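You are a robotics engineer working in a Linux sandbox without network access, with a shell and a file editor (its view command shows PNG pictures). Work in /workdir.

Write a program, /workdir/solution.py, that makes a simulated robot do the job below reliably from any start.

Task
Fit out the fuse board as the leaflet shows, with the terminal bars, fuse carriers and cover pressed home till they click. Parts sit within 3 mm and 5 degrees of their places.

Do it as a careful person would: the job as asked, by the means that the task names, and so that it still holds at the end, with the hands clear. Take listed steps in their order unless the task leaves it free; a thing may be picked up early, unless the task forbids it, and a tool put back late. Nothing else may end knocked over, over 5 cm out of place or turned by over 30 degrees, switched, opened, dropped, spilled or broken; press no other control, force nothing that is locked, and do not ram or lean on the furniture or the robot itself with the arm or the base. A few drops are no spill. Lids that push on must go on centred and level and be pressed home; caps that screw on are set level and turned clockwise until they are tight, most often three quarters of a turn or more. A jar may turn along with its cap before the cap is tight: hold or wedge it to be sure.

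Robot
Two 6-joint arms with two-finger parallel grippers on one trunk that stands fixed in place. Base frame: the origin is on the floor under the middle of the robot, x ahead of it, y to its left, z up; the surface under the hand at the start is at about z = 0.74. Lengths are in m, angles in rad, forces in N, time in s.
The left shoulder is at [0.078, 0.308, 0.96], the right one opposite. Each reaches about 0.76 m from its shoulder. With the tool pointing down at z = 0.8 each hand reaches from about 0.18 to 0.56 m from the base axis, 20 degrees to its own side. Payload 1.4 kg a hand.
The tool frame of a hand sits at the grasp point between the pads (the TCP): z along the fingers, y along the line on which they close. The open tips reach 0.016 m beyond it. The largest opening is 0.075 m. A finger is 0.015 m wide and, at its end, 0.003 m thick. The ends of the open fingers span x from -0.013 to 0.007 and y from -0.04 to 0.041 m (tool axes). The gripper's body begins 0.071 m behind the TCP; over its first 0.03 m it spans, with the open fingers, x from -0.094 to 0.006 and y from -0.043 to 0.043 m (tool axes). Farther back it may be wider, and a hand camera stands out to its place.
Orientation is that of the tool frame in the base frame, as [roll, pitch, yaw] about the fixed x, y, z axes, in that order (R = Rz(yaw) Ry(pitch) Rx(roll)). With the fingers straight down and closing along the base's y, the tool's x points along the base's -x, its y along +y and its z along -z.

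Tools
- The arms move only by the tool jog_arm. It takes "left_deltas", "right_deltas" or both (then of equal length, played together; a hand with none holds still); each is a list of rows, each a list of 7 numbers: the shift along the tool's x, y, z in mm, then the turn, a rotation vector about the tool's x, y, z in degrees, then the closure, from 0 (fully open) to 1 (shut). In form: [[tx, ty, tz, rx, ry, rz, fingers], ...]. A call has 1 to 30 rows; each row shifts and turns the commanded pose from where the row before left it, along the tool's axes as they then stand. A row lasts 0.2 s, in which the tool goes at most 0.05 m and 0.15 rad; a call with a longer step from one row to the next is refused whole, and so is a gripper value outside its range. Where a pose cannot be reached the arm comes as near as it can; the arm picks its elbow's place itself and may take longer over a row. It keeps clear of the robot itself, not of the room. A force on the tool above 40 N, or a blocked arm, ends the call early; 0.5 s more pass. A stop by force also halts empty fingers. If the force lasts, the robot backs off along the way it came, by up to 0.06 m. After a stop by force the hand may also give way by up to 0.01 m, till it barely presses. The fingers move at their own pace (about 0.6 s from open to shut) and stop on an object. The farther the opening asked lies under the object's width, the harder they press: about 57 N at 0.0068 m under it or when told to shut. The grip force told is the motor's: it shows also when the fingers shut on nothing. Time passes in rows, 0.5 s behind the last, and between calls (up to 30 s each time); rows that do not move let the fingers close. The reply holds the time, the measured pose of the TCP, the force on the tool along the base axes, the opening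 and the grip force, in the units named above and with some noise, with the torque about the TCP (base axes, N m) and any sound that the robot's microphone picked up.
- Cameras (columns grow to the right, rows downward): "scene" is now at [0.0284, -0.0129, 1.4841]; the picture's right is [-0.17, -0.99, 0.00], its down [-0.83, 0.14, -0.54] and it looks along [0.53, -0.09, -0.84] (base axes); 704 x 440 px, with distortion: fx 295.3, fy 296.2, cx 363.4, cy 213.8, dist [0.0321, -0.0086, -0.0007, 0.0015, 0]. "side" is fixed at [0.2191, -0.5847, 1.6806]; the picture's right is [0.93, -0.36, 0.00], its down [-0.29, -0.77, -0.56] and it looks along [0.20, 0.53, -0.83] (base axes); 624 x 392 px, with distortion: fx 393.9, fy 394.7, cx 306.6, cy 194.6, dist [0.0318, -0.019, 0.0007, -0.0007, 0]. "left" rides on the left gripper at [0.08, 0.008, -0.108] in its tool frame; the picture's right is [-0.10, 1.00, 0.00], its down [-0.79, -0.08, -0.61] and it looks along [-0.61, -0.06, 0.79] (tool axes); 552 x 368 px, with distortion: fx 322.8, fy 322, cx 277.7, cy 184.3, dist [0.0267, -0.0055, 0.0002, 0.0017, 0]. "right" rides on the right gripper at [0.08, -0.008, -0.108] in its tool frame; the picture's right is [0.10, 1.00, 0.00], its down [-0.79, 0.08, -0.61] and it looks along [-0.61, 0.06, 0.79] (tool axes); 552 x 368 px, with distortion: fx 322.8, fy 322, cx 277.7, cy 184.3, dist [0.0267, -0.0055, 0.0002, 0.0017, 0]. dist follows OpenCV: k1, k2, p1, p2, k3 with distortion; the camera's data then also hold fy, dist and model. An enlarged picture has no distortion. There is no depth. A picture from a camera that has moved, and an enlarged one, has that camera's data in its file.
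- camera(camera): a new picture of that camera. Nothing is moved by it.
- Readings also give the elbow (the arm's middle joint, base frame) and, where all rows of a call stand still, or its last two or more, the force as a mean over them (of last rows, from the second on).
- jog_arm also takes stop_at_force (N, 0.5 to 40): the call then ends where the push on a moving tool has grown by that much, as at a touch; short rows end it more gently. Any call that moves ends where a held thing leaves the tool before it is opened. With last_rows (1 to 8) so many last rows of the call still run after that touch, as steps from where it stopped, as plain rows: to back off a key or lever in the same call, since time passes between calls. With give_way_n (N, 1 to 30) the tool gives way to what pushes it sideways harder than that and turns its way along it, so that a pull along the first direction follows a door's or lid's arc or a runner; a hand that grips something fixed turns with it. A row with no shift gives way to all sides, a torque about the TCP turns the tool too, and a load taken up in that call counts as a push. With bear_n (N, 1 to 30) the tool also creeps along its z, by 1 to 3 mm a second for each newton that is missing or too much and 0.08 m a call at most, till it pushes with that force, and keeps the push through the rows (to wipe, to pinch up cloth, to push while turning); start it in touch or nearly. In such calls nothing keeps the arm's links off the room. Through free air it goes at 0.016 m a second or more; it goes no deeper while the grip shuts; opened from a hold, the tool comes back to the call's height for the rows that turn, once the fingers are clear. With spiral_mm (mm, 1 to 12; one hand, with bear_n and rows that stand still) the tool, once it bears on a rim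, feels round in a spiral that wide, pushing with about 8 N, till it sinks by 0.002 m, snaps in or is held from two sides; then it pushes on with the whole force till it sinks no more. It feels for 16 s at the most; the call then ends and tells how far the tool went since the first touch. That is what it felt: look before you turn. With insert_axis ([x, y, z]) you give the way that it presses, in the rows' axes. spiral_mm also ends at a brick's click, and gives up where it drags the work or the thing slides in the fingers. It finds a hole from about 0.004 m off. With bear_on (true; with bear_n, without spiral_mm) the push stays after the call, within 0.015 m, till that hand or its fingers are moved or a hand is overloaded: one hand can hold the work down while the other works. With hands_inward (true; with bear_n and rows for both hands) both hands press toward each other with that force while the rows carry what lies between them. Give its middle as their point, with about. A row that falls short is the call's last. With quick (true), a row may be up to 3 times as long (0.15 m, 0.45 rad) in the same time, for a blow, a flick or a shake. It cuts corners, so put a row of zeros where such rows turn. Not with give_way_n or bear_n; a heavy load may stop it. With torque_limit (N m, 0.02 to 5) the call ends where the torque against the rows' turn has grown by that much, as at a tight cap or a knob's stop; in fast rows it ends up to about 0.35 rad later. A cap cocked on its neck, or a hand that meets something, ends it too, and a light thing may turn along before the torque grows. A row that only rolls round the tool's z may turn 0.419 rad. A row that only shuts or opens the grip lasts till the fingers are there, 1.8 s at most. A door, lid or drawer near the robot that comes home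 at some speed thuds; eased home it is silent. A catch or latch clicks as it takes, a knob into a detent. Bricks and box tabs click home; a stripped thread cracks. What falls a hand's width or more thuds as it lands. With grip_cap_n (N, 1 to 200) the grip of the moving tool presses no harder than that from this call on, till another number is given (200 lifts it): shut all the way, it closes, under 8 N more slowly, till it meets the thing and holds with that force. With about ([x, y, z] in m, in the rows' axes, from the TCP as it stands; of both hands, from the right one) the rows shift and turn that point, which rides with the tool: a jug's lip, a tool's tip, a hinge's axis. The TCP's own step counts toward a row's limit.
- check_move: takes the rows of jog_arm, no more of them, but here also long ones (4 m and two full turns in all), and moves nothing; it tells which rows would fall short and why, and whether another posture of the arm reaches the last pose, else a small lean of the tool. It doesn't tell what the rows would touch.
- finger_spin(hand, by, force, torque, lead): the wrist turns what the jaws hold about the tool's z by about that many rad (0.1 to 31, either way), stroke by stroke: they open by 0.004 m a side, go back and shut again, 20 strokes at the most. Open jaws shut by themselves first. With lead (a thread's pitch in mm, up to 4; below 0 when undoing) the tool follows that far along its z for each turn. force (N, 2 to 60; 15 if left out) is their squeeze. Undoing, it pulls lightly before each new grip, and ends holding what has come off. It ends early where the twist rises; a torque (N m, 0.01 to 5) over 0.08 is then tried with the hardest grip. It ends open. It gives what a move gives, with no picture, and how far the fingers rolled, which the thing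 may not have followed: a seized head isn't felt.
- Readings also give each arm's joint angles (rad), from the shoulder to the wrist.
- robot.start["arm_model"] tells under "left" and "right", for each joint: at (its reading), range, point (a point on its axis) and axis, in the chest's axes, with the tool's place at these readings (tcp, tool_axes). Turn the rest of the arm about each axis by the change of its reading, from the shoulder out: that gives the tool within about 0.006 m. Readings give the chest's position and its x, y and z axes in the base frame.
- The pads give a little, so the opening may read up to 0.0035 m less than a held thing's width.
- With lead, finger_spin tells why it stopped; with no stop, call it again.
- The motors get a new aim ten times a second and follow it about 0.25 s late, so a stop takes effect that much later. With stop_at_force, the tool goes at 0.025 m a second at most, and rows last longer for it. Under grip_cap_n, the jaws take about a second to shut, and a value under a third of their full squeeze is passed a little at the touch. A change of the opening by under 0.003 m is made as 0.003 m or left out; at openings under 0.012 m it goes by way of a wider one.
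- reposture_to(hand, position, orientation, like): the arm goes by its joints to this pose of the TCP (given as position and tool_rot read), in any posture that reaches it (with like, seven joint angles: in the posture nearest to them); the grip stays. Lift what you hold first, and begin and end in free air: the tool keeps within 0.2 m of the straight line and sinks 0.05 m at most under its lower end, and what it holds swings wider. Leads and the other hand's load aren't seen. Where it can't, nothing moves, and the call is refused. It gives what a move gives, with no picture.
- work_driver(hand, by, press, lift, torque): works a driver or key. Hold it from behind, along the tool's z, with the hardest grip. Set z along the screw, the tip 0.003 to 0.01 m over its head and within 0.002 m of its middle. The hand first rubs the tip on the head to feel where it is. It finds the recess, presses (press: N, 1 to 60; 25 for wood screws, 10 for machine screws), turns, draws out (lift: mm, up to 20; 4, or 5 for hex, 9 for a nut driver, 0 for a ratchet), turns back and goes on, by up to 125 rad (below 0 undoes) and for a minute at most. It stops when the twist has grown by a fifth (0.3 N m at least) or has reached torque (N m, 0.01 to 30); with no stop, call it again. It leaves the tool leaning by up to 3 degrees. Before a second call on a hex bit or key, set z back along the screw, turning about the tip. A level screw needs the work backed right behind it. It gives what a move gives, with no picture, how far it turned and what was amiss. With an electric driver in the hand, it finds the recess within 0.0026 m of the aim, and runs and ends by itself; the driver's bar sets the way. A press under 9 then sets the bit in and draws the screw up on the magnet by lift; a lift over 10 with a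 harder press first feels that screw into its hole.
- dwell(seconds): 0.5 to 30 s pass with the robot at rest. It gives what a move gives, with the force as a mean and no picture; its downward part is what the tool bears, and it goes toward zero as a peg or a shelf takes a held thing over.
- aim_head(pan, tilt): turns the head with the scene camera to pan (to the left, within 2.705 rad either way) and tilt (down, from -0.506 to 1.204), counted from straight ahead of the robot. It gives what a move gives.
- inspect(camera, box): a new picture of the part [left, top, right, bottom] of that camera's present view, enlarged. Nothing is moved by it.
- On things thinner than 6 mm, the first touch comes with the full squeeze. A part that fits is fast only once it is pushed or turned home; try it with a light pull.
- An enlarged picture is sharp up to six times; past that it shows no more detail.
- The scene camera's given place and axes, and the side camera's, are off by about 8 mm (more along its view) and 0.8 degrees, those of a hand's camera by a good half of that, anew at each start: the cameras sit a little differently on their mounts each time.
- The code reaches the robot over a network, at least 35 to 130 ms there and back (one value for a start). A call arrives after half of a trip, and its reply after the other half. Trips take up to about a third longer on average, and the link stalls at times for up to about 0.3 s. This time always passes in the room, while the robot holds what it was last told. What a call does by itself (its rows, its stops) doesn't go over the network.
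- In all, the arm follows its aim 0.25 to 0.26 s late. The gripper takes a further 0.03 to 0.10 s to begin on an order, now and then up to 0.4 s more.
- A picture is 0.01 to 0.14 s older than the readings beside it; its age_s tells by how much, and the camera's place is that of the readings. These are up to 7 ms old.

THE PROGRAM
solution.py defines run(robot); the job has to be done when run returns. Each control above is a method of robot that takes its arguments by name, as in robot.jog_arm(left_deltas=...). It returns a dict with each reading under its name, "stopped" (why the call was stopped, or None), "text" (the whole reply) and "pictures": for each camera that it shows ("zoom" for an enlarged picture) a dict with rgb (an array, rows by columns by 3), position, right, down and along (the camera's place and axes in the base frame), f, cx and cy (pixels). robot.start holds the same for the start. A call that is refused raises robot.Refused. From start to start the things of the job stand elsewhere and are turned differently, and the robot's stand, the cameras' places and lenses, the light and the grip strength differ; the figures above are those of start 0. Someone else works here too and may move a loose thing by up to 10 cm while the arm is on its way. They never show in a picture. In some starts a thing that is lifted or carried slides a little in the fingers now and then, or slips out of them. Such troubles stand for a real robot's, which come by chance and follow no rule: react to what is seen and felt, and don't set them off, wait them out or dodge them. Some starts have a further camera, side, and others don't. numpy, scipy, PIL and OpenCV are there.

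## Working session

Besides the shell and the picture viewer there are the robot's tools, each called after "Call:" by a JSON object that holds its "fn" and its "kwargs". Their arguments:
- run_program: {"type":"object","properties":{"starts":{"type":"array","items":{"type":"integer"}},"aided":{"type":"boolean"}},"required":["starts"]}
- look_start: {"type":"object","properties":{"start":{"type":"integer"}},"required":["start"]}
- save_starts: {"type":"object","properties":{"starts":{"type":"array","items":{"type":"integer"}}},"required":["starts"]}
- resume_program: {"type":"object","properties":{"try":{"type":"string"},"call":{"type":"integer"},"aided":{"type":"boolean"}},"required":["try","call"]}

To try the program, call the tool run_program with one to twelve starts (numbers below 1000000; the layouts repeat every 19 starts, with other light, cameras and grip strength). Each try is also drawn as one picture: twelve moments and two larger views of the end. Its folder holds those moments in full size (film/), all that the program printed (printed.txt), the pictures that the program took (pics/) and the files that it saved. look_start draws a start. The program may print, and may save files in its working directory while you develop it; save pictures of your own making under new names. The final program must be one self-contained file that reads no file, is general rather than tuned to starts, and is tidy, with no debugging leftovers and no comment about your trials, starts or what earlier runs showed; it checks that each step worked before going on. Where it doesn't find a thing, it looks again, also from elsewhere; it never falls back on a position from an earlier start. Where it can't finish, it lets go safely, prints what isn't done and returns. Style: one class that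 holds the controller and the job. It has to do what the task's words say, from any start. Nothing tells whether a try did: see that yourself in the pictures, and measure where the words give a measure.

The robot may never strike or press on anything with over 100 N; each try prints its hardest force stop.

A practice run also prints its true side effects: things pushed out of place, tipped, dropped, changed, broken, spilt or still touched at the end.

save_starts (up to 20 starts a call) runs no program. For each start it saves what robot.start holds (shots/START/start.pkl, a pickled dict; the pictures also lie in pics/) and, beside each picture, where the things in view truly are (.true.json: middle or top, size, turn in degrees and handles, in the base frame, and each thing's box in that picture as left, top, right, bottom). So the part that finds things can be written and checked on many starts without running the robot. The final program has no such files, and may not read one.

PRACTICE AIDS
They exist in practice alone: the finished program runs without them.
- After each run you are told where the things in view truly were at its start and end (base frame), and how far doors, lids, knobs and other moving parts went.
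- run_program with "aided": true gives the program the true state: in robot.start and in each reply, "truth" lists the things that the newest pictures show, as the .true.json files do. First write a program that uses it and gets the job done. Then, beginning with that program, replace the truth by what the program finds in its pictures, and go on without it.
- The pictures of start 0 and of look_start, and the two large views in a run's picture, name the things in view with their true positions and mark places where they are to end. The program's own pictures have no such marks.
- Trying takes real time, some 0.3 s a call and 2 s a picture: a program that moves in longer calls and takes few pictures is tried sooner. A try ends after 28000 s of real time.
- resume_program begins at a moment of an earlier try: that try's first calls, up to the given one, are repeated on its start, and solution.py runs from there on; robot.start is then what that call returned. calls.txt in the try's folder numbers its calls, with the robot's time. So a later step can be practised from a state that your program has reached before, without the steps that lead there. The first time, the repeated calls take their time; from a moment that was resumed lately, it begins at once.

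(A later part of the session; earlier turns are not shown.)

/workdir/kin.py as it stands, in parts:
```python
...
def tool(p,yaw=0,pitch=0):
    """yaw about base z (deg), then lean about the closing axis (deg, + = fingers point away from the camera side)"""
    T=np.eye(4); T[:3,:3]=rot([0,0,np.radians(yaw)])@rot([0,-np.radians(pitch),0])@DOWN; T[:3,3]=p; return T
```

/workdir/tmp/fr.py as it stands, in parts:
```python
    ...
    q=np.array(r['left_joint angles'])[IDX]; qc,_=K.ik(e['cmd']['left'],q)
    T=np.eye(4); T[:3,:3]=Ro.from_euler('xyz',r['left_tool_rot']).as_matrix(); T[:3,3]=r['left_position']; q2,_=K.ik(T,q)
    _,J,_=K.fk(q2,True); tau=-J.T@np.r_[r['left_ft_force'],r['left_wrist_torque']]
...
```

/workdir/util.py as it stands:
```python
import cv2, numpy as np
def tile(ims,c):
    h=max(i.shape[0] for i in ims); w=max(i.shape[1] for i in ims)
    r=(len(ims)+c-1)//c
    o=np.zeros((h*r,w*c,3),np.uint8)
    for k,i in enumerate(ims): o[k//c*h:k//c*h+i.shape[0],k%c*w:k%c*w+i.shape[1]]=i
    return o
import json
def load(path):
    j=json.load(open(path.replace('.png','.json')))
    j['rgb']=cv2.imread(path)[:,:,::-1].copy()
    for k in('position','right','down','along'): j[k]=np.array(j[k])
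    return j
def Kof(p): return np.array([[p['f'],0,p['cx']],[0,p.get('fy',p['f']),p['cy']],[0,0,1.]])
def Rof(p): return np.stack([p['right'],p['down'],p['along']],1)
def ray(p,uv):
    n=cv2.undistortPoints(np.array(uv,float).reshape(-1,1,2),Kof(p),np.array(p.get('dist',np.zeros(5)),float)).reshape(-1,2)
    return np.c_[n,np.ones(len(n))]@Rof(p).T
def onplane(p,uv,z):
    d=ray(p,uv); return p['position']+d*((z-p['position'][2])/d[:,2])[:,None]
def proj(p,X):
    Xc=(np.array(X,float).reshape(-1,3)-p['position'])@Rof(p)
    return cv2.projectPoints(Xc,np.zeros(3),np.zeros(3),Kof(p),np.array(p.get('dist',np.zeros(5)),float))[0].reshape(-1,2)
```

```bash
mkdir -p /workdir/src; cd /workdir; cat > src/a_head.py <<'E'
"""Fits out the fuse board: terminal bars, shields, fuse carriers and cover, in the leaflet's order.

The head camera finds the board and the loose parts. The hand cameras then fit box models of
the board and the parts to their pictures, which guides each grip and each insertion and
teaches the program how far the soft arms are from their readings.
Lengths are in mm and poses are 4x4 matrices, in the base frame unless said otherwise.
"""
from itertools import product
from types import SimpleNamespace as Record

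import cv2
import numpy as np
from scipy.optimize import least_squares
from scipy.spatial.transform import Rotation

TABLE_Z = 740.0


# ---------------------------------------------------------------- poses

def turn(vector):
    return cv2.Rodrigues(np.array(vector, float))[0]


def frame(position=(0, 0, 0), axes=None):
    pose = np.eye(4)
    pose[:3, 3] = position
    if axes is not None:
        pose[:3, :3] = axes
    return pose


def spin(x=0.0, y=0.0, z=0.0):
    """A pure turn by a rotation vector in degrees."""
    return frame(axes=turn(np.radians([x, y, z])))


def raised(pose, height):
    return frame((0, 0, height)) @ pose


def inverse(pose):
    return frame(-pose[:3, :3].T @ pose[:3, 3], pose[:3, :3].T)


def apply(pose, points):
    return np.asarray(points, float) @ pose[:3, :3].T + pose[:3, 3]


def step(twist):
    return frame(twist[:3], turn(twist[3:]))


def between(a, b):
    """The shift and the rotation vector that lead from pose a to pose b, in a's axes."""
    axes = a[:3, :3].T
    return np.r_[axes @ (b[:3, 3] - a[:3, 3]), Rotation.from_matrix(axes @ b[:3, :3]).as_rotvec()]


def spread(shift, degrees):
    """Covariance of a pose from its standard deviations."""
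    return np.diag(np.r_[np.broadcast_to(shift, 3), np.radians(np.broadcast_to(degrees, 3))] ** 2)


def carried(cov, pose):
    """The covariance of a frame with this pose, expressed in the frame that the pose is given in."""
    adjoint = np.kron(np.eye(2), pose[:3, :3])
    adjoint[:3, 3:] = np.cross(pose[:3, 3], pose[:3, :3].T).T
    return adjoint @ cov @ adjoint.T


def heading(pose):
    return np.degrees(np.arctan2(pose[1, 0], pose[0, 0]))


E
cat > src/b_models.py <<'E'
# ---------------------------------------------------------------- what the things look like

RGB = dict(table=(155, 160, 152), wood=(185, 145, 85), housing=(75, 58, 52), frame=(45, 30, 25),
           cream=(225, 220, 185), paper=(240, 238, 215), brass=(170, 120, 30), brown=(75, 45, 35),
           green=(40, 130, 50), red=(190, 35, 30), white=(235, 235, 225), blue=(40, 60, 170),
           yellow=(225, 190, 30))
WAY_COLOURS = ("green", "red", "white", "blue", "red", "yellow", "white", "blue")

# The board's frame: x to the right, y away from the robot, z up from the table.
WAYS_X, WAYS_Y, WAY_PITCH, WAYS_TOP = -30.0, -12.6, 28.0, 45.9
CLIPS_X, CLIPS_Y, CLIPS_TOP = (-90.0, 30.0), 52.3, 45.5
HOUSING_TOP = 35.5

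# A part's frame stands under the middle of its body, and the fingers close along its x.
# size: the body (the cover's handle), which begins at the height `base`; tip: the fingertips'
# height in a grip; below: how far it reaches under its frame.
KINDS = dict(
    bar=Record(size=(10.0, 80.0, 12.0), base=0.0, radius=0.3, tip=2.5, below=0.0, clicks=True),
    shield=Record(size=(22.0, 52.0, 14.0), base=0.0, radius=0.0, tip=5.5, below=0.0, clicks=False),
    carrier=Record(size=(19.5, 45.5, 22.0), base=0.0, radius=1.5, tip=7.0, below=16.0, clicks=True),
    cover=Record(size=(60.5, 9.5, 16.5), base=45.0, radius=1.0, tip=48.5, below=0.0, clicks=True))
COVER_SIZE = (237.0, 68.0, 45.0)
RACK_TOP = 24.0


def block(x, y, z, size, colour, radius=0.0, weight=1.0):
    """A box that stands on the point x, y, z; its weight tells how much its edges count in a fit."""
    span = [(x - size[0] / 2, x + size[0] / 2), (y - size[1] / 2, y + size[1] / 2), (z, z + size[2])]
    return span, RGB[colour], radius, weight


def solid(blocks):
    span, colour, radius, weight = (np.array(column, float) for column in zip(*blocks))
    return Record(span=span, colour=colour, radius=radius, weight=weight)


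def corners(model):
    return np.concatenate([model.span[:, (0, 1, 2), sides] for sides in product((0, 1), repeat=3)])


def part_blocks(kind, colour):
    shape = KINDS[kind]
    blocks = [block(0, 0, shape.base, shape.size, colour, shape.radius)]
    if kind == "carrier":
        blocks += [block(0, y, -shape.below, (10, 2, shape.below), "brass", weight=0) for y in (-14, 14)]
    return blocks


def board_blocks():
    top = HOUSING_TOP
    blocks = [block(0, 0, 0, (360.7, 170.1, 11.3), "wood"),
              block(0, 0, 8, (318.6, 142.7, top - 8), "housing", 2),
              block(WAYS_X, -57.7, top, (224, 18.2, 0.1), "paper"),
              block(128, -54.7, top, (42.3, 10.2, 0.1), "paper"),
              block(128, -9.8, top - 3, (39.9, 60.1, 15.2), "cream", 2),
              block(128, -16, top + 12, (18, 12, 10), "red", 1, 0),
              block(WAYS_X, WAYS_Y, top, (229.2, 59.4, WAYS_TOP - top), "frame", weight=0.3)]
    for x in CLIPS_X:
        blocks.append(block(x, CLIPS_Y, top, (83.4, 11, 2.9), "cream"))
        for end in (-1, 1):
            blocks.append(block(x + end * 43.1, CLIPS_Y, top, (2.8, 19, CLIPS_TOP - top), "cream"))
            blocks += [block(x + end * 34.8, CLIPS_Y + side * 8.1, top, (13.8, 2.8, CLIPS_TOP - top), "cream")
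                       for side in (-1, 1)]
    return blocks


def seats():
    """The parts' places on the board in the leaflet's order; entry is the way from a rim to its seat."""
    def seat(name, kind, colour, position, entry, yaw=0):
        return Record(name=name, kind=kind, colour=colour, pose=frame(position) @ spin(z=yaw),
                      entry=entry, filled=False)
    ways = [(n + 1, colour, WAYS_X + WAY_PITCH * (n - 3.5)) for n, colour in enumerate(WAY_COLOURS)]
    floor, depth = HOUSING_TOP, WAYS_TOP - HOUSING_TOP
    return ([seat(f"terminal bar {n + 1}", "bar", "brass", (x, CLIPS_Y, floor + 2.9), 7.1, 90)
             for n, x in enumerate(CLIPS_X)]
            + [seat(f"{colour} shield of way {n}", "shield", colour, (x, WAYS_Y, floor), depth)
               for n, colour, x in ways]
            + [seat(f"{colour} carrier of way {n}", "carrier", colour, (x, WAYS_Y, floor + 14), 16.0)
               for n, colour, x in ways]
            + [seat("cover", "cover", "brown", (WAYS_X, WAYS_Y, floor), 36.0)])


# The hand in its tool frame. A finger is two convex pieces, with y counted from its pad.
FINGER = (np.array([(6, 0, 15.5), (6, 3, 15.5), (-6, 0, 15.5), (-6, 3, 15.5),
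                    (6, 0, -12), (6, 8, -12), (-33, 0, -12)]),
          np.array([(6, 0, -12), (6, 8, -12), (-33, 0, -12),
                    (9, 25, -58), (9, 25, -75), (-80, -1, -60), (6, 0, -75)]))
APEX = np.array([6, 1.67, 15.5])
FULL_OPENING = 75.0


E
cat > src/c_vision.py <<'E'
# ---------------------------------------------------------------- pictures and model fitting

EDGES = np.array([(a, b, c, i, j) for a, b, c in ((0, 1, 2), (1, 2, 0), (2, 0, 1))
                  for i in (0, 1) for j in (0, 1)])


def make_view(picture):
    """An enlarged picture with its camera's told pose and a mask of the pixels that may be used."""
    rgb = picture["rgb"]
    axes = Rotation.from_matrix(np.stack([picture[key] for key in ("right", "down", "along")], 1))
    return Record(rgb=cv2.GaussianBlur(rgb.astype(np.float32), (0, 0), 0.7), size=np.array(rgb.shape[1::-1]),
                  f=picture["f"], centre=np.array([picture["cx"], picture["cy"]]),
                  told=frame(np.array(picture["position"]) * 1000, axes.as_matrix()),
                  free=np.ones(rgb.shape[:2], np.uint8))


def project(view, points):
    return view.f * points[..., :2] / np.maximum(points[..., 2:], 1.0) + view.centre


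def rays(view, pixels):
    flat = (np.asarray(pixels, float) - view.centre) / view.f
    return np.concatenate([flat, np.ones_like(flat[..., :1])], -1)


def on_plane(view, camera, pixels, height):
    """Where the pixels' rays meet the level plane at this height."""
    along = rays(view, pixels) @ camera[:3, :3].T
    return camera[:3, 3] + along * (height - camera[2, 3]) / np.minimum(along[..., 2:], -1e-3)


def sample(image, pixels):
    pixels = pixels.astype(np.float32)
    return cv2.remap(image, pixels[..., 0], pixels[..., 1], cv2.INTER_LINEAR, borderMode=cv2.BORDER_REPLICATE)


def usable(view, pixels):
    whole = np.round(pixels).astype(int)
    inside = np.clip(whole, 2, view.size - 3)
    return (whole == inside).all(-1) & (view.free[inside[..., 1], inside[..., 0]] > 0)


def hide(view, points, margin):
    """Bars the outline of these points (camera frame), grown by some pixels, from use."""
    hull = cv2.convexHull(np.round(project(view, points)).astype(np.int32))
    cv2.fillConvexPoly(view.free, hull, 0)
    cv2.polylines(view.free, [hull], True, 0, 2 * int(margin) + 1)


def hide_hand(view, tool, opening):
    margin = 1.5 + view.f / 110
    for piece, side in product(FINGER, (-1, 1)):
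        hide(view, apply(tool, (piece + (0, opening / 2, 0)) * (1, side, 1)), margin)
    hide(view, apply(tool, list(product([9], (-90, 90), (-63, -120)))), margin)


def cast(scene, directions):
    """What each ray meets among (model, pose) pairs: depth, colour, face axis, model and box number."""
    count = len(directions)
    hit = Record(depth=np.full(count, np.inf), colour=np.tile(np.array(RGB["table"], float), (count, 1)),
                 face=np.full(count, 2), model=np.full(count, -1), box=np.full(count, -1))
    for number, (model, pose) in enumerate(scene):
        along = directions @ pose[:3, :3]
        along = np.where(np.abs(along) < 1e-9, 1e-9, along)[:, None]
        low, high = ((model.span[:, :, end] - inverse(pose)[:3, 3]) / along for end in (0, 1))
        near = np.minimum(low, high)
        depth = near.max(2)
        depth = np.where((depth <= np.maximum(low, high).min(2)) & (depth > 0), depth, np.inf)
        ray = np.flatnonzero(depth.min(1) < hit.depth)
        box = depth[ray].argmin(1)
        hit.depth[ray], hit.colour[ray] = depth[ray, box], model.colour[box]
        hit.face[ray], hit.model[ray], hit.box[ray] = near[ray, box].argmax(1), number, box
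    hit.shaded = hit.colour * np.where(hit.face == 2, 1.0, 0.8)[:, None]
    return hit


def edge_axes(view, pose, points, directions):
    """The pixels of points on a model's edges, with the edges' tangents and normals there."""
    pixels = project(view, apply(pose, points))
    tangent = project(view, apply(pose, points + 0.1 * directions)) - pixels
    tangent /= np.linalg.norm(tangent, axis=1)[:, None] + 1e-12
    return pixels, tangent, tangent[:, ::-1] * (-1, 1)


def outline(view, model, pose, others, creases):
    """Points on the model's edges that should show, with the change of colour expected across them."""
    eye = inverse(pose)[:3, 3]
    marks = [np.empty((0, 3))]
    for box, (edge, (a, b, c, i, j)) in product(np.flatnonzero(model.weight > 0), enumerate(EDGES)):
        span, radius = model.span[box], model.radius[box]
        facing = int((eye[b] - span[b, i]) * (2 * i - 1) > 0) + int((eye[c] - span[c, j]) * (2 * j - 1) > 0)
        if facing == 0 or (facing == 2 and (radius > 0.6 or not creases)):
            continue
        line = np.empty((40, 3))
        line[:, a], line[:, b], line[:, c] = np.linspace(*span[a] + (radius, -radius), 40), span[b, i], span[c, j]
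        seen = apply(pose, line)
        pixels = project(view, seen)
        near = (seen[:, 2] > 10) & (np.abs(pixels - view.size / 2) < 0.6 * view.size).all(1)
        run = np.r_[0, np.cumsum(np.linalg.norm(np.diff(pixels, axis=0), axis=1) * (near[1:] & near[:-1]))]
        at = np.interp(np.arange(2.5, run[-1] - 2, 4.0), run, line[:, a])
        marks.append(np.c_[np.full(len(at), box), np.full(len(at), edge), at])
    box, edge, at = np.concatenate(marks).T
    box, n = box.astype(int), np.arange(len(at))
    a, b, c, i, j = EDGES[edge.astype(int)].T
    points, along, inward = np.zeros((3, len(at), 3))
    points[n, a], points[n, b], points[n, c] = at, model.span[box, b, i], model.span[box, c, j]
    along[n, a], inward[n, b], inward[n, c] = 1, 1 - 2 * i, 1 - 2 * j
    pixels, _, normal = edge_axes(view, pose, points, along)
    far_left, left, right, far_right = (cast([(model, pose), *others], rays(view, pixels + side * normal))
                                        for side in (-2.0, -0.3, 0.3, 2.0))
    crease = (far_left.colour == far_right.colour).all(1)
    keep = (usable(view, pixels)
            & (((left.model == 0) & (left.box == box)) | ((right.model == 0) & (right.box == box)))
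            & (np.minimum(left.depth, right.depth) > apply(pose, points)[:, 2] * (1 - 4 / view.f) - 0.3)
            & (left.colour == far_left.colour).all(1) & (right.colour == far_right.colour).all(1)
            & (~crease | ((far_left.face != far_right.face) & creases)))
    outward = np.cross(along, points - eye)
    outward *= (-np.sign((outward * inward).sum(1)) / np.linalg.norm(outward, axis=1))[:, None]
    points += model.radius[box][:, None] * (inward + outward)
    return Record(points=points[keep], along=along[keep], change=(far_right.shaded - far_left.shaded)[keep],
                  crease=crease[keep], weight=model.weight[box][keep])


def find_edges(view, pose, marks, reach):
    """The picture's edge nearest to each mark, within some pixels: its place, normal and strength."""
    pixels, tangent, normal = edge_axes(view, pose, marks.points, marks.along)
    offsets = np.arange(-reach - 2, reach + 2.1, 0.5)
    across = pixels[:, None] + offsets[None, :, None] * normal[:, None]
    profile = sum(sample(view.rgb, across + k * tangent[:, None]) for k in (-1.2, 0, 1.2)) / 3
    change, offsets = profile[:, 4:] - profile[:, :-4], offsets[2:-2]
    expected = marks.change / (np.linalg.norm(marks.change, axis=1)[:, None] + 1e-6)
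    size = np.linalg.norm(change, axis=2)
    response = np.where(marks.crease[:, None], size, (change * expected[:, None]).sum(2))
    response *= usable(view, across[:, 2:-2])
    before, here, after = response[:, :-2], response[:, 1:-1], response[:, 2:]
    peak = (here >= before) & (here > after) & (before != 0) & (after != 0)
    score = (peak * np.maximum(here, 0) ** 1.5 / (size[:, 1:-1] + 1e-6)
             * np.exp(-0.5 * (offsets[1:-1] / (0.8 * reach + 1)) ** 2))
    best = np.arange(len(score)), score.argmax(1)
    bend = np.minimum(before[best] - 2 * here[best] + after[best], -1e-6)
    offset = offsets[1:-1][best[1]] + 0.5 * np.clip(0.5 * (before[best] - after[best]) / bend, -1, 1)
    return pixels + offset[:, None] * normal, normal, np.clip((here[best] - 5) / 25, 0, 1) * (score[best] > 0)


def fit_edges(view, model, pose, prior, cov, others=(), reaches=(6, 4, 3, 2)):
    """Refines a pose (camera frame); gives it with its covariance and the share of edges that agree."""
    information = np.linalg.inv(cov)
    for reach in reaches:
        marks = outline(view, model, pose, others, reach <= 3)
        if (~marks.crease).sum() < 8:
            return Record(pose=pose, cov=cov, quality=0.0)
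        found, normal, strength = find_edges(view, pose, marks, reach)
        for round_ in range(5):
            seen = apply(pose, marks.points)
            miss = ((found - project(view, seen)) * normal).sum(1)
            slope = np.c_[normal, -(normal * seen[:, :2]).sum(1) / seen[:, 2]] * view.f / seen[:, 2:] @ pose[:3, :3]
            slope = np.c_[slope, np.cross(marks.points, slope)]
            scale = max(0.5, reach * (0.6 - 0.09 * round_))
            weight = strength * marks.weight / (2 * scale * (1 + (miss / scale) ** 2)) ** 2
            total = (slope.T * weight) @ slope + information
            pose = pose @ step(np.linalg.solve(total, slope.T @ (weight * miss) - information @ between(prior, pose)))
    agree = (np.abs(miss) < 1.2) & (strength > 0.1)
    return Record(pose=pose, cov=np.linalg.inv(total), quality=agree[~marks.crease].mean())


def colour_marks(view, model, pose, others, rng):
    """Points on and beside the model, most of them near its edges, with their expected colours."""
    ends = corners(model)
    seen = apply(pose, ends)
    pixels, pad = project(view, seen), 12 * view.f / max(np.median(seen[:, 2]), 60)
    low, high = np.maximum(pixels.min(0) - pad, -0.15 * view.size), np.minimum(pixels.max(0) + pad, 1.15 * view.size)
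    if (high - low < 8).any():
        return None
    cell = np.sqrt(np.prod(high - low) / 9000)
    grid = np.stack(np.meshgrid(*(np.arange(a, b, cell) for a, b in zip(low, high))), -1)
    directions = rays(view, grid.reshape(-1, 2))
    hit = cast([(model, pose), *others], directions)
    points = np.where((hit.model >= 0)[:, None], apply(inverse(pose), directions * np.minimum(hit.depth, 1e4)[:, None]),
                      on_plane(view, inverse(pose), grid.reshape(-1, 2), ends[:, 2].min()))
    beside = np.linalg.norm((points - np.clip(points, ends.min(0), ends.max(0)))[:, :2], axis=1) < 12
    image = hit.shaded.reshape(*grid.shape[:2], 3)
    contrast = np.linalg.norm(image - cv2.GaussianBlur(image, (0, 0), 3), axis=2).ravel()
    chance = (np.minimum(contrast, 30) + 4) * ((hit.model == 0) | beside)
    if np.count_nonzero(chance) < 30:
        return None
    chosen = rng.choice(len(points), min(500, np.count_nonzero(chance)), replace=False, p=chance / chance.sum())
    return points[chosen], hit.shaded[chosen]


def search_pose(view, model, prior, cov, others=(), tries=1200):
    """Cross-entropy search around a prior pose, scored by how expected and seen colours correlate."""
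    rng = np.random.default_rng(0)
    mean, scatter = np.zeros(6), cov
    for round_ in range(5):
        if round_ in (0, 2):
            marks = colour_marks(view, model, prior @ step(mean), others, rng)
            if marks is None:
                return prior, 0.0
        twists = rng.multivariate_normal(mean, scatter, tries * (1 if round_ else 2), method="eigh")
        twists[0] = mean
        axes = prior[:3, :3] @ Rotation.from_rotvec(twists[:, 3:]).as_matrix()
        pixels = project(view, marks[0] @ axes.transpose(0, 2, 1) + apply(prior, twists[:, :3])[:, None])
        blurred = cv2.GaussianBlur(view.rgb, (0, 0), np.clip(0.12 * np.median(pixels.std(0)), 1, 6))
        used = usable(view, pixels)[..., None].astype(np.float32)
        count = used.sum(1, keepdims=True) + 1e-3
        seen, wanted = (colours - 0.6 * colours.mean(-1, keepdims=True)
                        for colours in (sample(blurred, pixels), marks[1][None].astype(np.float32)))
        seen, wanted = (used * (colours - (used * colours).sum(1, keepdims=True) / count) for colours in (seen, wanted))
        match = (seen * wanted).sum((1, 2)) / np.sqrt((seen ** 2).sum((1, 2)) * (wanted ** 2).sum((1, 2)) + 1e-3)
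        match *= np.minimum(1, count.ravel() / (0.7 * np.median(count) + 10))
        score = match - 0.004 * ((twists @ np.linalg.inv(cov)) * twists).sum(1)
        best = np.argsort(-score)[:30]
        mean = np.average(twists[best], 0, np.exp((score[best] - score[best[0]]) / 0.03))
        scatter = 1.3 * np.cov(twists[best].T) + 0.002 * cov
    return prior @ step(mean), match[best[0]]


def locate(view, model, prior, cov, others=(), tries=1200):
    """A model's pose in the camera's frame: a coarse search by colour, then a fit to the edges."""
    pose, match = search_pose(view, model, prior, cov, others, tries)
    fit = fit_edges(view, model, pose, prior, 2 * cov, others)
    fit.match = match
    return fit


def find_apex(view, pixel):
    """The topmost point of the dark fingertip that is expected near this pixel, or None."""
    zoom = 4 * view.f / 323
    reach = int(6.5 * zoom)
    patch = cv2.getRectSubPix(view.rgb, (2 * reach + 1,) * 2, tuple(map(float, pixel)))
    grey = cv2.resize(patch, None, fx=4, fy=4, interpolation=cv2.INTER_CUBIC).max(2)
    dark, light = np.percentile(grey, 3), np.median(grey[:len(grey) // 2])
    _, labels, stats, _ = cv2.connectedComponentsWithStats((grey < (dark + light) / 2).astype(np.uint8))
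    rising = [n for n, (_, top, _, height, _) in enumerate(stats)
              if n and top > 0 and top + height == len(grey) and height > 4 * zoom]
    if light < dark + 45 or not rising:
        return None
    finger = max(rising, key=lambda n: stats[n, 4])
    top = stats[finger, 1]
    columns = np.nonzero(labels[top:top + int(3 * zoom)] == finger)[1]
    if np.ptp(columns) > 9 * zoom:
        return None
    return pixel - reach + np.array([columns.mean() + 0.5, top]) / 4 - 0.5


E
cat > src/e_arm.py <<'E'
# ---------------------------------------------------------------- arm kinematics

JOINTS = [0, 1, 3, 4, 5, 6]
STIFFNESS = np.array([75, 75, 75, 12, 12, 12]) * 1000.0    # N mm per rad
ELBOW_STRAIGHT = np.radians(14)

# An arm's errors: joint offsets, sag under gravity, the arm's base and its tool.
ERROR_MEAN = np.r_[np.zeros(6), np.radians([0, 0.7, 0, 1.8, 2, 0]), np.zeros(12)]
ERROR_SPREAD = np.r_[np.radians([1, 1.2, 1.2, 2, 2, 2]), np.radians([0.01, 0.7, 0.7, 1.2, 1.5, 0.5]),
                     14, 14, 6, np.radians([0.6, 0.6, 0.8]), 1.5, 1.5, 1.5, np.radians([0.4, 0.4, 0.4])]


def make_arm(name, start):
    model = start["arm_model"][name]
    chest = frame(np.array(start["chest position"]) * 1000,
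                  Rotation.from_matrix(np.array(start["chest axes"]).T).as_matrix())
    axes = np.array(model["axis"])[JOINTS] @ chest[:3, :3].T
    tool_axes = Rotation.from_matrix(np.array(model["tool_axes"]).T).as_matrix()
    low, high = np.array(model["range"])[JOINTS].T
    low[2] = ELBOW_STRAIGHT
    return Record(name=name, side=1 if name == "left" else -1, low=low, high=high,
                  at=np.array(model["at"])[JOINTS], axes=axes / np.linalg.norm(axes, axis=1)[:, None],
                  points=apply(chest, np.array(model["point"])[JOINTS] * 1000),
                  home=chest @ frame(np.array(model["tcp"]) * 1000, tool_axes),
                  error=ERROR_MEAN.copy(), cov=np.diag(ERROR_SPREAD ** 2), closure=0.0, held=None)


def forward(arm, joints):
    """The tool's pose as it would be read at these joint angles, and its Jacobian."""
    pose, points, axes = np.eye(4), np.empty((6, 3)), np.empty((6, 3))
    for n, (point, axis, angle) in enumerate(zip(arm.points, arm.axes, joints - arm.at)):
        points[n], axes[n] = apply(pose, point), pose[:3, :3] @ axis
        turned = turn(axis * angle)
        pose = pose @ frame(point - turned @ point, turned)
    pose = pose @ arm.home
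    return pose, np.r_[np.cross(axes, pose[:3, 3] - points).T, axes.T]


def solve(arm, target, joints=None):
    """Joint angles within the ranges that come nearest to a pose, and the miss in mm."""
    if joints is None:
        towards = target[:3, 3] - arm.points[0]
        joints = np.array([np.arctan2(towards[1], towards[0]) * arm.axes[0, 2], 1.0, 1.2, 0.5, 1.57, 0.0])
    scale = np.array([1, 1, 1, 200, 200, 200])
    for _ in range(25):
        pose, jacobian = forward(arm, joints)
        miss = (between(pose, target).reshape(2, 3) @ pose[:3, :3].T).ravel() * scale
        if np.linalg.norm(miss) < 0.01:
            break
        jacobian = jacobian * scale[:, None]
        change = np.linalg.solve(jacobian.T @ jacobian + 30 * np.eye(6), jacobian.T @ miss)
        joints = np.clip(joints + change * min(1, 0.4 / np.abs(change).max()), arm.low, arm.high)
    return joints, np.linalg.norm(miss)


def bent(arm, joints, error):
    """How far the joints truly are from their readings."""
    pose, jacobian = forward(arm, joints)
    weight_at = pose[:3, :3] @ (-40, 0, -110)
    lever = -(jacobian[2] + np.cross(jacobian[3:].T, weight_at)[:, 2])
    return error[:6] + error[6:12] * lever / 300


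def base_shift(arm, error):
    return frame(arm.points[0]) @ step(error[12:18]) @ frame(-arm.points[0])


def true_pose(arm, joints, error=None):
    error = arm.error if error is None else error
    return base_shift(arm, error) @ forward(arm, joints + bent(arm, joints, error))[0] @ step(error[18:])


def joints_for(arm, target):
    """The joint readings that truly put the tool at this pose, and their room to the ranges in degrees."""
    joints, miss = solve(arm, inverse(base_shift(arm, arm.error)) @ target @ inverse(step(arm.error[18:])))
    joints = joints - bent(arm, joints - bent(arm, joints, arm.error), arm.error)
    return joints, np.degrees(np.minimum(joints - arm.low, arm.high - joints).min()) if miss < 0.1 else -miss


def error_slopes(arm):
    """How the tool's present pose, in its own axes, changes with each of the arm's errors."""
    pose = true_pose(arm, arm.joints)
    return np.array([between(pose, true_pose(arm, arm.joints, arm.error + nudge)) / 1e-4
                     for nudge in 1e-4 * np.eye(len(arm.error))]).T


def learn(arm, seen, cov):
    """Kalman update of the arm's errors from a sighting of its tool's pose."""
    slopes = error_slopes(arm)
    gain = arm.cov @ slopes.T @ np.linalg.inv(slopes @ arm.cov @ slopes.T + cov + spread(0.7, 0.15))
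    arm.error = arm.error + gain @ between(true_pose(arm, arm.joints), seen)
    arm.cov = arm.cov - gain @ slopes @ arm.cov + np.diag((0.01 * ERROR_SPREAD) ** 2)


def tool_doubt(arm):
    """Covariance of the tool's true pose, in its own axes."""
    slopes = error_slopes(arm)
    return slopes @ arm.cov @ slopes.T + spread(1.0, 0.25)


def pointing(position, yaw=0.0, lean=0.0):
    """A tool pose with the fingers down, leant away from its camera and turned about the vertical."""
    return frame(position) @ spin(z=yaw) @ spin(y=180 - lean)


E
python3 - <<'E'
import pickle,numpy as np
L=pickle.load(open('runs/007_start0/log.pkl','rb'))
for e in L:
    if 'pic' in e: p=e['pic']; print(e['name'],e['tag'],e['args'],p['rgb'].shape,round(p['f']),round(p['cx']),round(p['cy']),e['state'].get(e['cam']+'_position'),e['state'].get(e['cam']+'_tool_rot'))
E
```

```text
inspect board {'camera': 'scene', 'box': [245, 156, 415, 262]} (442, 704, 3) 1227 490 240 None None
inspect board {'camera': 'scene', 'box': [248, 176, 364, 248]} (442, 704, 3) 1798 700 232 None None
inspect board {'camera': 'scene', 'box': [299, 169, 415, 241]} (442, 704, 3) 1795 391 274 None None
camera finger {'camera': 'left'} (368, 552, 3) 323 278 184 [0.2999, 0.3495, 0.9317] [-3.141, -0.169, 3.142]
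camera finger {'camera': 'left'} (368, 552, 3) 323 278 184 [0.2998, 0.3494, 0.9307] [-3.14, -0.173, 3.141]
camera finger {'camera': 'left'} (368, 552, 3) 323 278 184 [0.2998, 0.3496, 0.9307] [-3.14, -0.173, -3.14]
camera finger {'camera': 'left'} (368, 552, 3) 323 278 184 [0.2998, 0.3497, 0.9307] [-3.14, -0.173, -3.14]
camera finger {'camera': 'left'} (368, 552, 3) 323 278 184 [0.2998, 0.3498, 0.9307] [-3.14, -0.173, -3.14]
camera board {'camera': 'left'} (368, 552, 3) 323 278 184 [0.5022, 0.1193, 0.8368] [-3.138, 0.356, 3.14]
camera board {'camera': 'left'} (368, 552, 3) 323 278 184 [0.5041, 0.0605, 0.8435] [-3.136, 0.44, -3.138]
camera board {'camera': 'left'} (368, 552, 3) 323 278 184 [0.5028, -0.0002, 0.8346] [-3.135, 0.527, 3.14]
camera board {'camera': 'left'} (368, 552, 3) 323 278 184 [0.5026, -0.0601, 0.8463] [-3.133, 0.611, 3.14]
camera board {'camera': 'left'} (368, 552, 3) 323 278 184 [0.5016, -0.0728, 0.833] [-3.129, 0.698, -3.133]
camera board {'camera': 'left'} (368, 552, 3) 323 278 184 [0.502, -0.0003, 0.865] [-3.131, 0.708, -3.131]
camera board {'camera': 'left'} (368, 552, 3) 323 278 184 [0.5018, 0.1217, 0.8739] [3.138, 0.623, -3.136]
camera board {'camera': 'left'} (368, 552, 3) 323 278 184 [0.4207, 0.0495, 0.8798] [3.138, 0.01, 3.138]
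camera board {'camera': 'left'} (368, 552, 3) 323 278 184 [0.4596, 0.1191, 0.8793] [3.137, 0.0, 2.621]
camera board {'camera': 'left'} (368, 552, 3) 323 278 184 [0.521, 0.1002, 0.8404] [3.136, 0.176, 1.75]
camera board {'camera': 'left'} (368, 552, 3) 323 278 184 [0.5202, 0.0512, 0.8363] [3.141, 0.422, 2.096]
camera board {'camera': 'left'} (368, 552, 3) 323 278 184 [0.4981, 0.1501, 0.8542] [3.137, 0.336, -2.799]
camera finger {'camera': 'right'} (368, 552, 3) 323 278 184 [0.299, -0.3524, 0.9294] [-3.14, -0.175, 3.142]
camera finger {'camera': 'right'} (368, 552, 3) 323 278 184 [0.2996, -0.3522, 0.9288] [-3.14, -0.177, 3.142]
camera finger {'camera': 'right'} (368, 552, 3) 323 278 184 [0.2996, -0.3522, 0.9288] [-3.14, -0.177, 3.142]
camera finger {'camera': 'right'} (368, 552, 3) 323 278 184 [0.2996, -0.3521, 0.9288] [-3.14, -0.177, 3.142]
camera finger {'camera': 'right'} (368, 552, 3) 323 278 184 [0.2997, -0.3521, 0.9288] [-3.14, -0.177, 3.142]
camera board {'camera': 'right'} (368, 552, 3) 323 278 184 [0.5005, -0.0803, 0.834] [3.135, 0.351, 3.141]
camera board {'camera': 'right'} (368, 552, 3) 323 278 184 [0.5001, -0.0184, 0.8437] [3.133, 0.438, -3.138]
camera board {'camera': 'right'} (368, 552, 3) 323 278 184 [0.5012, 0.04, 0.8345] [3.131, 0.524, 3.141]
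camera board {'camera': 'right'} (368, 552, 3) 323 278 184 [0.5016, 0.1031, 0.8468] [3.13, 0.702, 3.139]
camera board {'camera': 'right'} (368, 552, 3) 323 278 184 [0.5022, 0.1208, 0.8355] [3.133, 0.785, 3.136]
camera board {'camera': 'right'} (368, 552, 3) 323 278 184 [0.5025, 0.0434, 0.8671] [3.135, 0.794, 3.134]
camera board {'camera': 'right'} (368, 552, 3) 323 278 184 [0.5018, -0.0781, 0.876] [3.138, 0.621, 3.14]
camera board {'camera': 'right'} (368, 552, 3) 323 278 184 [0.4215, -0.052, 0.8805] [-3.14, 0.006, -3.138]
camera board {'camera': 'right'} (368, 552, 3) 323 278 184 [0.4608, -0.1189, 0.8823] [3.141, 0.005, -2.62]
camera board {'camera': 'right'} (368, 552, 3) 323 278 184 [0.5205, -0.1002, 0.8419] [-3.138, 0.171, -1.747]
camera board {'camera': 'right'} (368, 552, 3) 323 278 184 [0.5214, -0.0519, 0.835] [3.138, 0.431, -2.098]
camera board {'camera': 'right'} (368, 552, 3) 323 278 184 [0.4995, -0.1486, 0.8578] [-3.138, 0.344, 2.801]
camera side {'camera': 'right'} (368, 552, 3) 323 278 184 [0.3792, -0.0222, 0.9193] [-3.14, 0.694, -1.578]
camera side {'camera': 'right'} (368, 552, 3) 323 278 184 [0.3814, -0.0298, 0.9482] [3.135, 0.697, -2.093]
camera side {'camera': 'right'} (368, 552, 3) 323 278 184 [0.3809, -0.0302, 0.9213] [-3.134, 0.698, -1.569]
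inspect side {'camera': 'right', 'box': [180, 60, 380, 200]} (372, 552, 3) 859 270 330 [0.3809, -0.0302, 0.9213] [-3.134, 0.698, -1.569]
```

```bash
cd /workdir; cat > src/d_find.py <<'E'
E
cat > src/f_job.py <<'E'
# ---------------------------------------------------------------- the controller and the job

class FuseBoardJob:
    def __init__(self, robot):
        self.robot = robot
        self.sizes = {name: picture["rgb"].shape[1::-1] for name, picture in robot.start["pictures"].items()}
        self.arms = [make_arm(name, robot.start) for name in ("left", "right")]
        self.take_readings(robot.start)
        for arm in self.arms:
            arm.aim = arm.read
        self.seats = seats()
        self.loose = []
        self.board = None

    # ------------------------------------------------------------ moving

    def take_readings(self, reply):
        for arm in self.arms:
            axes = Rotation.from_euler("xyz", reply[f"{arm.name}_tool_rot"]).as_matrix()
            arm.read = frame(np.array(reply[f"{arm.name}_position"]) * 1000, axes)
            arm.joints = solve(arm, arm.read, np.array(reply[f"{arm.name}_joint angles"])[JOINTS])[0]
            arm.opening = reply[f"{arm.name}_opening"] * 1000
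            arm.force = np.array(reply[f"{arm.name}_ft_force"])

    def send(self, arm, path, pace=30.0, still=0):
        """Leads the arm's command through these joint angles and gives what was heard and said."""
        rows = []
        for joints in path:
            pose = forward(arm, joints)[0]
            shift, twist = between(arm.aim, pose).reshape(2, 3)
            count = int(max(np.linalg.norm(shift) / pace, np.linalg.norm(twist) / 0.12)) + 1
            rows += [[*turn(-twist * n / count) @ shift / count, *np.degrees(twist / count), arm.closure]
                     for n in range(count)]
            arm.aim = pose
        rows = np.array(rows + [[0] * 6 + [arm.closure]] * still, float).tolist()
        text = ""
        for first in range(0, len(rows), 30):
            reply = self.robot.jog_arm(**{f"{arm.name}_deltas": rows[first:first + 30]})
            self.take_readings(reply)
            text += reply["text"]
            if reply["stopped"] or "out of reach" in reply["text"]:
                arm.aim = arm.read
                raise RuntimeError(f"the {arm.name} arm stopped: {reply['stopped'] or 'out of reach'}")
        return text

    def sweep(self, arm, joints, pace=35.0):
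        count = int(np.abs(joints - arm.joints).max() / 0.08) + 1
        self.send(arm, np.linspace(arm.joints, joints, count + 1)[1:], pace)

    def picture(self, camera, box=None):
        box = (0, 0, *self.sizes[camera]) if box is None else box
        return make_view(self.robot.inspect(camera=camera, box=[int(side) for side in box])["pictures"]["zoom"])

    def run(self):
        for arm in self.arms:
            self.sweep(arm, solve(arm, pointing((300, arm.side * 350, 930), 0, -10))[0])
            self.picture(arm.name)
            self.sweep(arm, solve(arm, pointing((170, arm.side * 540, 950), arm.side * 45))[0])
        self.take_readings(self.robot.aim_head(pan=0.0, tilt=0.95))
        whole = self.picture("scene")
        for y in (-400, 0, 400):
            px = project(whole, apply(inverse(whole.told), list(product((280, 800), (y - 250, y + 250), (740,)))))
            self.picture("scene", [*np.maximum(px.min(0), 0), *np.minimum(px.max(0), self.sizes["scene"])])


def run(robot):
    FuseBoardJob(robot).run()
E
cat > build.py <<'E'
import sys,glob,re
src=''.join(open(f).read() for f in sorted(glob.glob('/workdir/src/[a-f]_*.py')))
open('/workdir/main.py','w').write(src)
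if 'final' in sys.argv: out=''.join(l for l in src.splitlines(True) if not l.rstrip().endswith('#DEV'))
else: out=src+'\n'+open('/workdir/src/dev.py').read()+''.join(open(f).read() for f in sys.argv[1:])
open('/workdir/solution.py','w').write(out)
E
touch src/dev.py; python3 build.py; python3 -c "
import main,pickle,numpy as np
from main import *
st=pickle.load(open('shots/0/start.pkl','rb'))
for n in('left','right'):
    a=make_arm(n,st); 
    for T in (pointing((300,a.side*350,930),0,-10),pointing((170,a.side*540,950),a.side*45)):
        q,m=solve(a,T); print(np.degrees(q).round(),m,joints_for(a,T)[1], between(true_pose(a,joints_for(a,T)[0]),T).round(3))
"
```

```text
[ -9.  14. 103.  73.  92.  -9.] 0.0024280491576903276 14.894827052565516 [-0.002  0.001 -0.001 -0.    -0.    -0.   ]
[-63.   8. 103.  69.  90. -17.] 7.387038215978426e-05 18.918513174156796 [-0.  0. -0. -0. -0.  0.]
[ -9.  14. 103.  73.  92.  -9.] 0.002442380566039386 14.871000665229998 [-0.002 -0.001 -0.001  0.    -0.     0.   ]
[-63.   8. 103.  69.  90. -18.] 7.211181476481936e-05 18.888477297887423 [-0. -0. -0.  0. -0. -0.]
```

Call:
{"fn": "run_program", "kwargs": {"starts": [11,18,7,14]}}

```text
start 11: the program ran to its end; ended at 10 s after 11 calls; force stops 0; side effects: none; picture: runs/011_start11/film.png
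truly, at the start (base frame, m): green fuse shield middle [0.395, 0.228, 0.747], turned -70.0 degrees; red fuse shield middle [0.565, 0.344, 0.747], turned -92.0 degrees; white fuse shield middle [0.381, 0.398, 0.747], turned -102.0 degrees; blue fuse shield middle [0.466, 0.237, 0.747], turned -94.0 degrees; red fuse shield middle [0.549, 0.296, 0.747], turned -106.0 degrees; yellow fuse shield middle [0.415, 0.296, 0.747], turned -89.0 degrees; white fuse shield middle [0.512, 0.433, 0.747], turned -111.0 degrees; blue fuse shield middle [0.546, 0.235, 0.747], turned -83.0 degrees; green fuse carrier middle [0.377, -0.398, 0.767], turned -76.0 degrees; red fuse carrier middle [0.34, -0.247, 0.767], turned -76.0 degrees; white fuse carrier middle [0.43, -0.278, 0.767], turned -76.0 degrees; blue fuse carrier middle [0.365, -0.348, 0.767], turned -76.0 degrees; red fuse carrier middle [0.455, -0.379, 0.767], turned -76.0 degrees; yellow fuse carrier middle [0.418, -0.228, 0.767], turned -76.0 degrees; white fuse carrier middle [0.352, -0.297, 0.767], turned -76.0 degrees; blue fuse carrier middle [0.443, -0.329, 0.767], turned -76.0 degrees
truly, at the end (base frame, m): green fuse shield middle [0.395, 0.228, 0.747], turned -70.0 degrees; red fuse shield middle [0.565, 0.344, 0.747], turned -92.0 degrees; white fuse shield middle [0.381, 0.398, 0.747], turned -102.0 degrees; blue fuse shield middle [0.466, 0.237, 0.747], turned -94.0 degrees; red fuse shield middle [0.549, 0.296, 0.747], turned -106.0 degrees; yellow fuse shield middle [0.415, 0.296, 0.747], turned -89.0 degrees; white fuse shield middle [0.512, 0.433, 0.747], turned -111.0 degrees; blue fuse shield middle [0.546, 0.235, 0.747], turned -83.0 degrees; green fuse carrier middle [0.377, -0.398, 0.767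], turned -76.0 degrees; red fuse carrier middle [0.34, -0.247, 0.767], turned -76.0 degrees; white fuse carrier middle [0.43, -0.278, 0.767], turned -76.0 degrees; blue fuse carrier middle [0.365, -0.348, 0.767], turned -76.0 degrees; red fuse carrier middle [0.455, -0.379, 0.767], turned -76.0 degrees; yellow fuse carrier middle [0.418, -0.228, 0.767], turned -76.0 degrees; white fuse carrier middle [0.352, -0.297, 0.767], turned -76.0 degrees; blue fuse carrier middle [0.443, -0.329, 0.767], turned -76.0 degrees

start 18: the program ran to its end; ended at 12 s after 11 calls; force stops 0; side effects: none; picture: runs/011_start18/film.png
truly, at the start (base frame, m): green fuse shield middle [0.395, 0.204, 0.747], turned -76.0 degrees; red fuse shield middle [0.551, 0.335, 0.747], turned -84.0 degrees; white fuse shield middle [0.439, 0.407, 0.747], turned -110.0 degrees; blue fuse shield middle [0.458, 0.26, 0.747], turned -74.0 degrees; red fuse shield middle [0.538, 0.288, 0.747], turned -104.0 degrees; yellow fuse shield middle [0.46, 0.317, 0.747], turned -102.0 degrees; white fuse shield middle [0.539, 0.418, 0.747], turned -83.0 degrees; blue fuse shield middle [0.504, 0.214, 0.747], turned -86.0 degrees; green fuse carrier middle [0.46, -0.389, 0.767], turned -84.0 degrees; red fuse carrier middle [0.445, -0.234, 0.767], turned -84.0 degrees; white fuse carrier middle [0.53, -0.278, 0.767], turned -84.0 degrees; blue fuse carrier middle [0.455, -0.337, 0.767], turned -84.0 degrees; red fuse carrier middle [0.54, -0.381, 0.767], turned -84.0 degrees; yellow fuse carrier middle [0.525, -0.226, 0.767], turned -84.0 degrees; white fuse carrier middle [0.45, -0.285, 0.767], turned -84.0 degrees; blue fuse carrier middle [0.535, -0.329, 0.767], turned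 -84.0 degrees
truly, at the end (base frame, m): green fuse shield middle [0.395, 0.204, 0.747], turned -76.0 degrees; red fuse shield middle [0.551, 0.335, 0.747], turned -84.0 degrees; white fuse shield middle [0.439, 0.407, 0.747], turned -110.0 degrees; blue fuse shield middle [0.458, 0.26, 0.747], turned -74.0 degrees; red fuse shield middle [0.538, 0.288, 0.747], turned -104.0 degrees; yellow fuse shield middle [0.46, 0.317, 0.747], turned -102.0 degrees; white fuse shield middle [0.539, 0.418, 0.747], turned -83.0 degrees; blue fuse shield middle [0.504, 0.214, 0.747], turned -86.0 degrees; green fuse carrier middle [0.46, -0.389, 0.767], turned -84.0 degrees; red fuse carrier middle [0.445, -0.234, 0.767], turned -84.0 degrees; white fuse carrier middle [0.53, -0.278, 0.767], turned -84.0 degrees; blue fuse carrier middle [0.455, -0.337, 0.767], turned -84.0 degrees; red fuse carrier middle [0.54, -0.381, 0.767], turned -84.0 degrees; yellow fuse carrier middle [0.525, -0.226, 0.767], turned -84.0 degrees; white fuse carrier middle [0.45, -0.285, 0.767], turned -84.0 degrees; blue fuse carrier middle [0.535, -0.329, 0.767], turned -84.0 degrees

start 7: the program ran to its end; ended at 12 s after 11 calls; force stops 0; side effects: none; picture: runs/011_start7/film.png
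truly, at the start (base frame, m): green fuse shield middle [0.4, 0.253, 0.747], turned -104.0 degrees; red fuse shield middle [0.544, 0.335, 0.747], turned -82.0 degrees; white fuse shield middle [0.536, 0.441, 0.747], turned -111.0 degrees; blue fuse shield middle [0.475, 0.239, 0.747], turned -112.0 degrees; red fuse shield middle [0.553, 0.288, 0.747], turned -90.0 degrees; yellow fuse shield middle [0.391, 0.349, 0.747], turned -72.0 degrees; white fuse shield middle [0.471, 0.369, 0.747], turned -70.0 degrees; blue fuse shield middle [0.559, 0.237, 0.747], turned -90.0 degrees; green fuse carrier middle [0.462, -0.404, 0.767], turned -76.0 degrees; red fuse carrier middle [0.426, -0.252, 0.767], turned -76.0 degrees; white fuse carrier middle [0.516, -0.284, 0.767], turned -76.0 degrees; blue fuse carrier middle [0.45, -0.353, 0.767], turned -76.0 degrees; red fuse carrier middle [0.54, -0.385, 0.767], turned -76.0 degrees; yellow fuse carrier middle [0.503, -0.233, 0.767], turned -76.0 degrees; white fuse carrier middle [0.438, -0.303, 0.767], turned -76.0 degrees; blue fuse carrier middle [0.528, -0.334, 0.767], turned -76.0 degrees
truly, at the end (base frame, m): green fuse shield middle [0.4, 0.253, 0.747], turned -104.0 degrees; red fuse shield middle [0.544, 0.335, 0.747], turned -82.0 degrees; white fuse shield middle [0.536, 0.441, 0.747], turned -111.0 degrees; blue fuse shield middle [0.475, 0.239, 0.747], turned -112.0 degrees; red fuse shield middle [0.553, 0.288, 0.747], turned -90.0 degrees; yellow fuse shield middle [0.391, 0.349, 0.747], turned -72.0 degrees; white fuse shield middle [0.471, 0.369, 0.747], turned -70.0 degrees; blue fuse shield middle [0.559, 0.237, 0.747], turned -90.0 degrees; green fuse carrier middle [0.462, -0.404, 0.767],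 turned -76.0 degrees; red fuse carrier middle [0.426, -0.252, 0.767], turned -76.0 degrees; white fuse carrier middle [0.516, -0.284, 0.767], turned -76.0 degrees; blue fuse carrier middle [0.45, -0.353, 0.767], turned -76.0 degrees; red fuse carrier middle [0.54, -0.385, 0.767], turned -76.0 degrees; yellow fuse carrier middle [0.503, -0.233, 0.767], turned -76.0 degrees; white fuse carrier middle [0.438, -0.303, 0.767], turned -76.0 degrees; blue fuse carrier middle [0.528, -0.334, 0.767], turned -76.0 degrees

start 14: the program ran to its end; ended at 11 s after 11 calls; force stops 0; side effects: none; picture: runs/011_start14/film.png
truly, at the start (base frame, m): green fuse shield middle [0.336, 0.272, 0.747], turned -98.0 degrees; red fuse shield middle [0.553, 0.347, 0.747], turned -84.0 degrees; white fuse shield middle [0.523, 0.445, 0.747], turned -96.0 degrees; blue fuse shield middle [0.459, 0.284, 0.747], turned -110.0 degrees; red fuse shield middle [0.491, 0.215, 0.747], turned -89.0 degrees; yellow fuse shield middle [0.462, 0.372, 0.747], turned -77.0 degrees; white fuse shield middle [0.61, 0.432, 0.747], turned -75.0 degrees; blue fuse shield middle [0.589, 0.224, 0.747], turned -114.0 degrees; green fuse carrier middle [0.515, -0.423, 0.767], turned -79.0 degrees; red fuse carrier middle [0.486, -0.27, 0.767], turned -79.0 degrees; white fuse carrier middle [0.574, -0.306, 0.767], turned -79.0 degrees; blue fuse carrier middle [0.505, -0.372, 0.767], turned -79.0 degrees; red fuse carrier middle [0.593, -0.408, 0.767], turned -79.0 degrees; yellow fuse carrier middle [0.564, -0.255, 0.767], turned -79.0 degrees; white fuse carrier middle [0.495, -0.321, 0.767], turned -79.0 degrees; blue fuse carrier middle [0.584, -0.357, 0.767], turned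 -79.0 degrees
truly, at the end (base frame, m): green fuse shield middle [0.336, 0.272, 0.747], turned -98.0 degrees; red fuse shield middle [0.553, 0.347, 0.747], turned -84.0 degrees; white fuse shield middle [0.523, 0.445, 0.747], turned -96.0 degrees; blue fuse shield middle [0.459, 0.284, 0.747], turned -110.0 degrees; red fuse shield middle [0.491, 0.215, 0.747], turned -89.0 degrees; yellow fuse shield middle [0.462, 0.372, 0.747], turned -77.0 degrees; white fuse shield middle [0.61, 0.432, 0.747], turned -75.0 degrees; blue fuse shield middle [0.589, 0.224, 0.747], turned -114.0 degrees; green fuse carrier middle [0.515, -0.423, 0.767], turned -79.0 degrees; red fuse carrier middle [0.486, -0.27, 0.767], turned -79.0 degrees; white fuse carrier middle [0.574, -0.306, 0.767], turned -79.0 degrees; blue fuse carrier middle [0.505, -0.372, 0.767], turned -79.0 degrees; red fuse carrier middle [0.593, -0.408, 0.767], turned -79.0 degrees; yellow fuse carrier middle [0.564, -0.255, 0.767], turned -79.0 degrees; white fuse carrier middle [0.495, -0.321, 0.767], turned -79.0 degrees; blue fuse carrier middle [0.584, -0.357, 0.767], turned -79.0 degrees
```

```bash
cd /workdir
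ls runs/011_start11/pics | grep png; python3 -c "
import cv2,glob
from util import tile
ims=[]
for s in (18,14):
    fs=sorted(glob.glob(f'runs/011_start{s}/pics/*zoom.png'))
    I=[cv2.imread(f) for f in fs]; print([i.shape for i in I])
    ims+=[cv2.resize(i,None,fx=.6,fy=.6,interpolation=cv2.INTER_AREA) for i in (I[2],I[5],I[4],I[3])]
cv2.imwrite('tmp/a.png',tile(ims,4))
"
```

```text
000_left.png
000_right.png
000_scene.png
000_side.png
002_zoom.png
006_zoom.png
009_zoom.png
010_zoom.png
011_zoom.png
012_zoom.png
[(372, 552, 3), (372, 552, 3), (442, 704, 3), (442, 704, 3), (442, 704, 3), (442, 704, 3)]
[(372, 552, 3), (372, 552, 3), (442, 704, 3), (442, 704, 3), (442, 704, 3), (442, 704, 3)]
```

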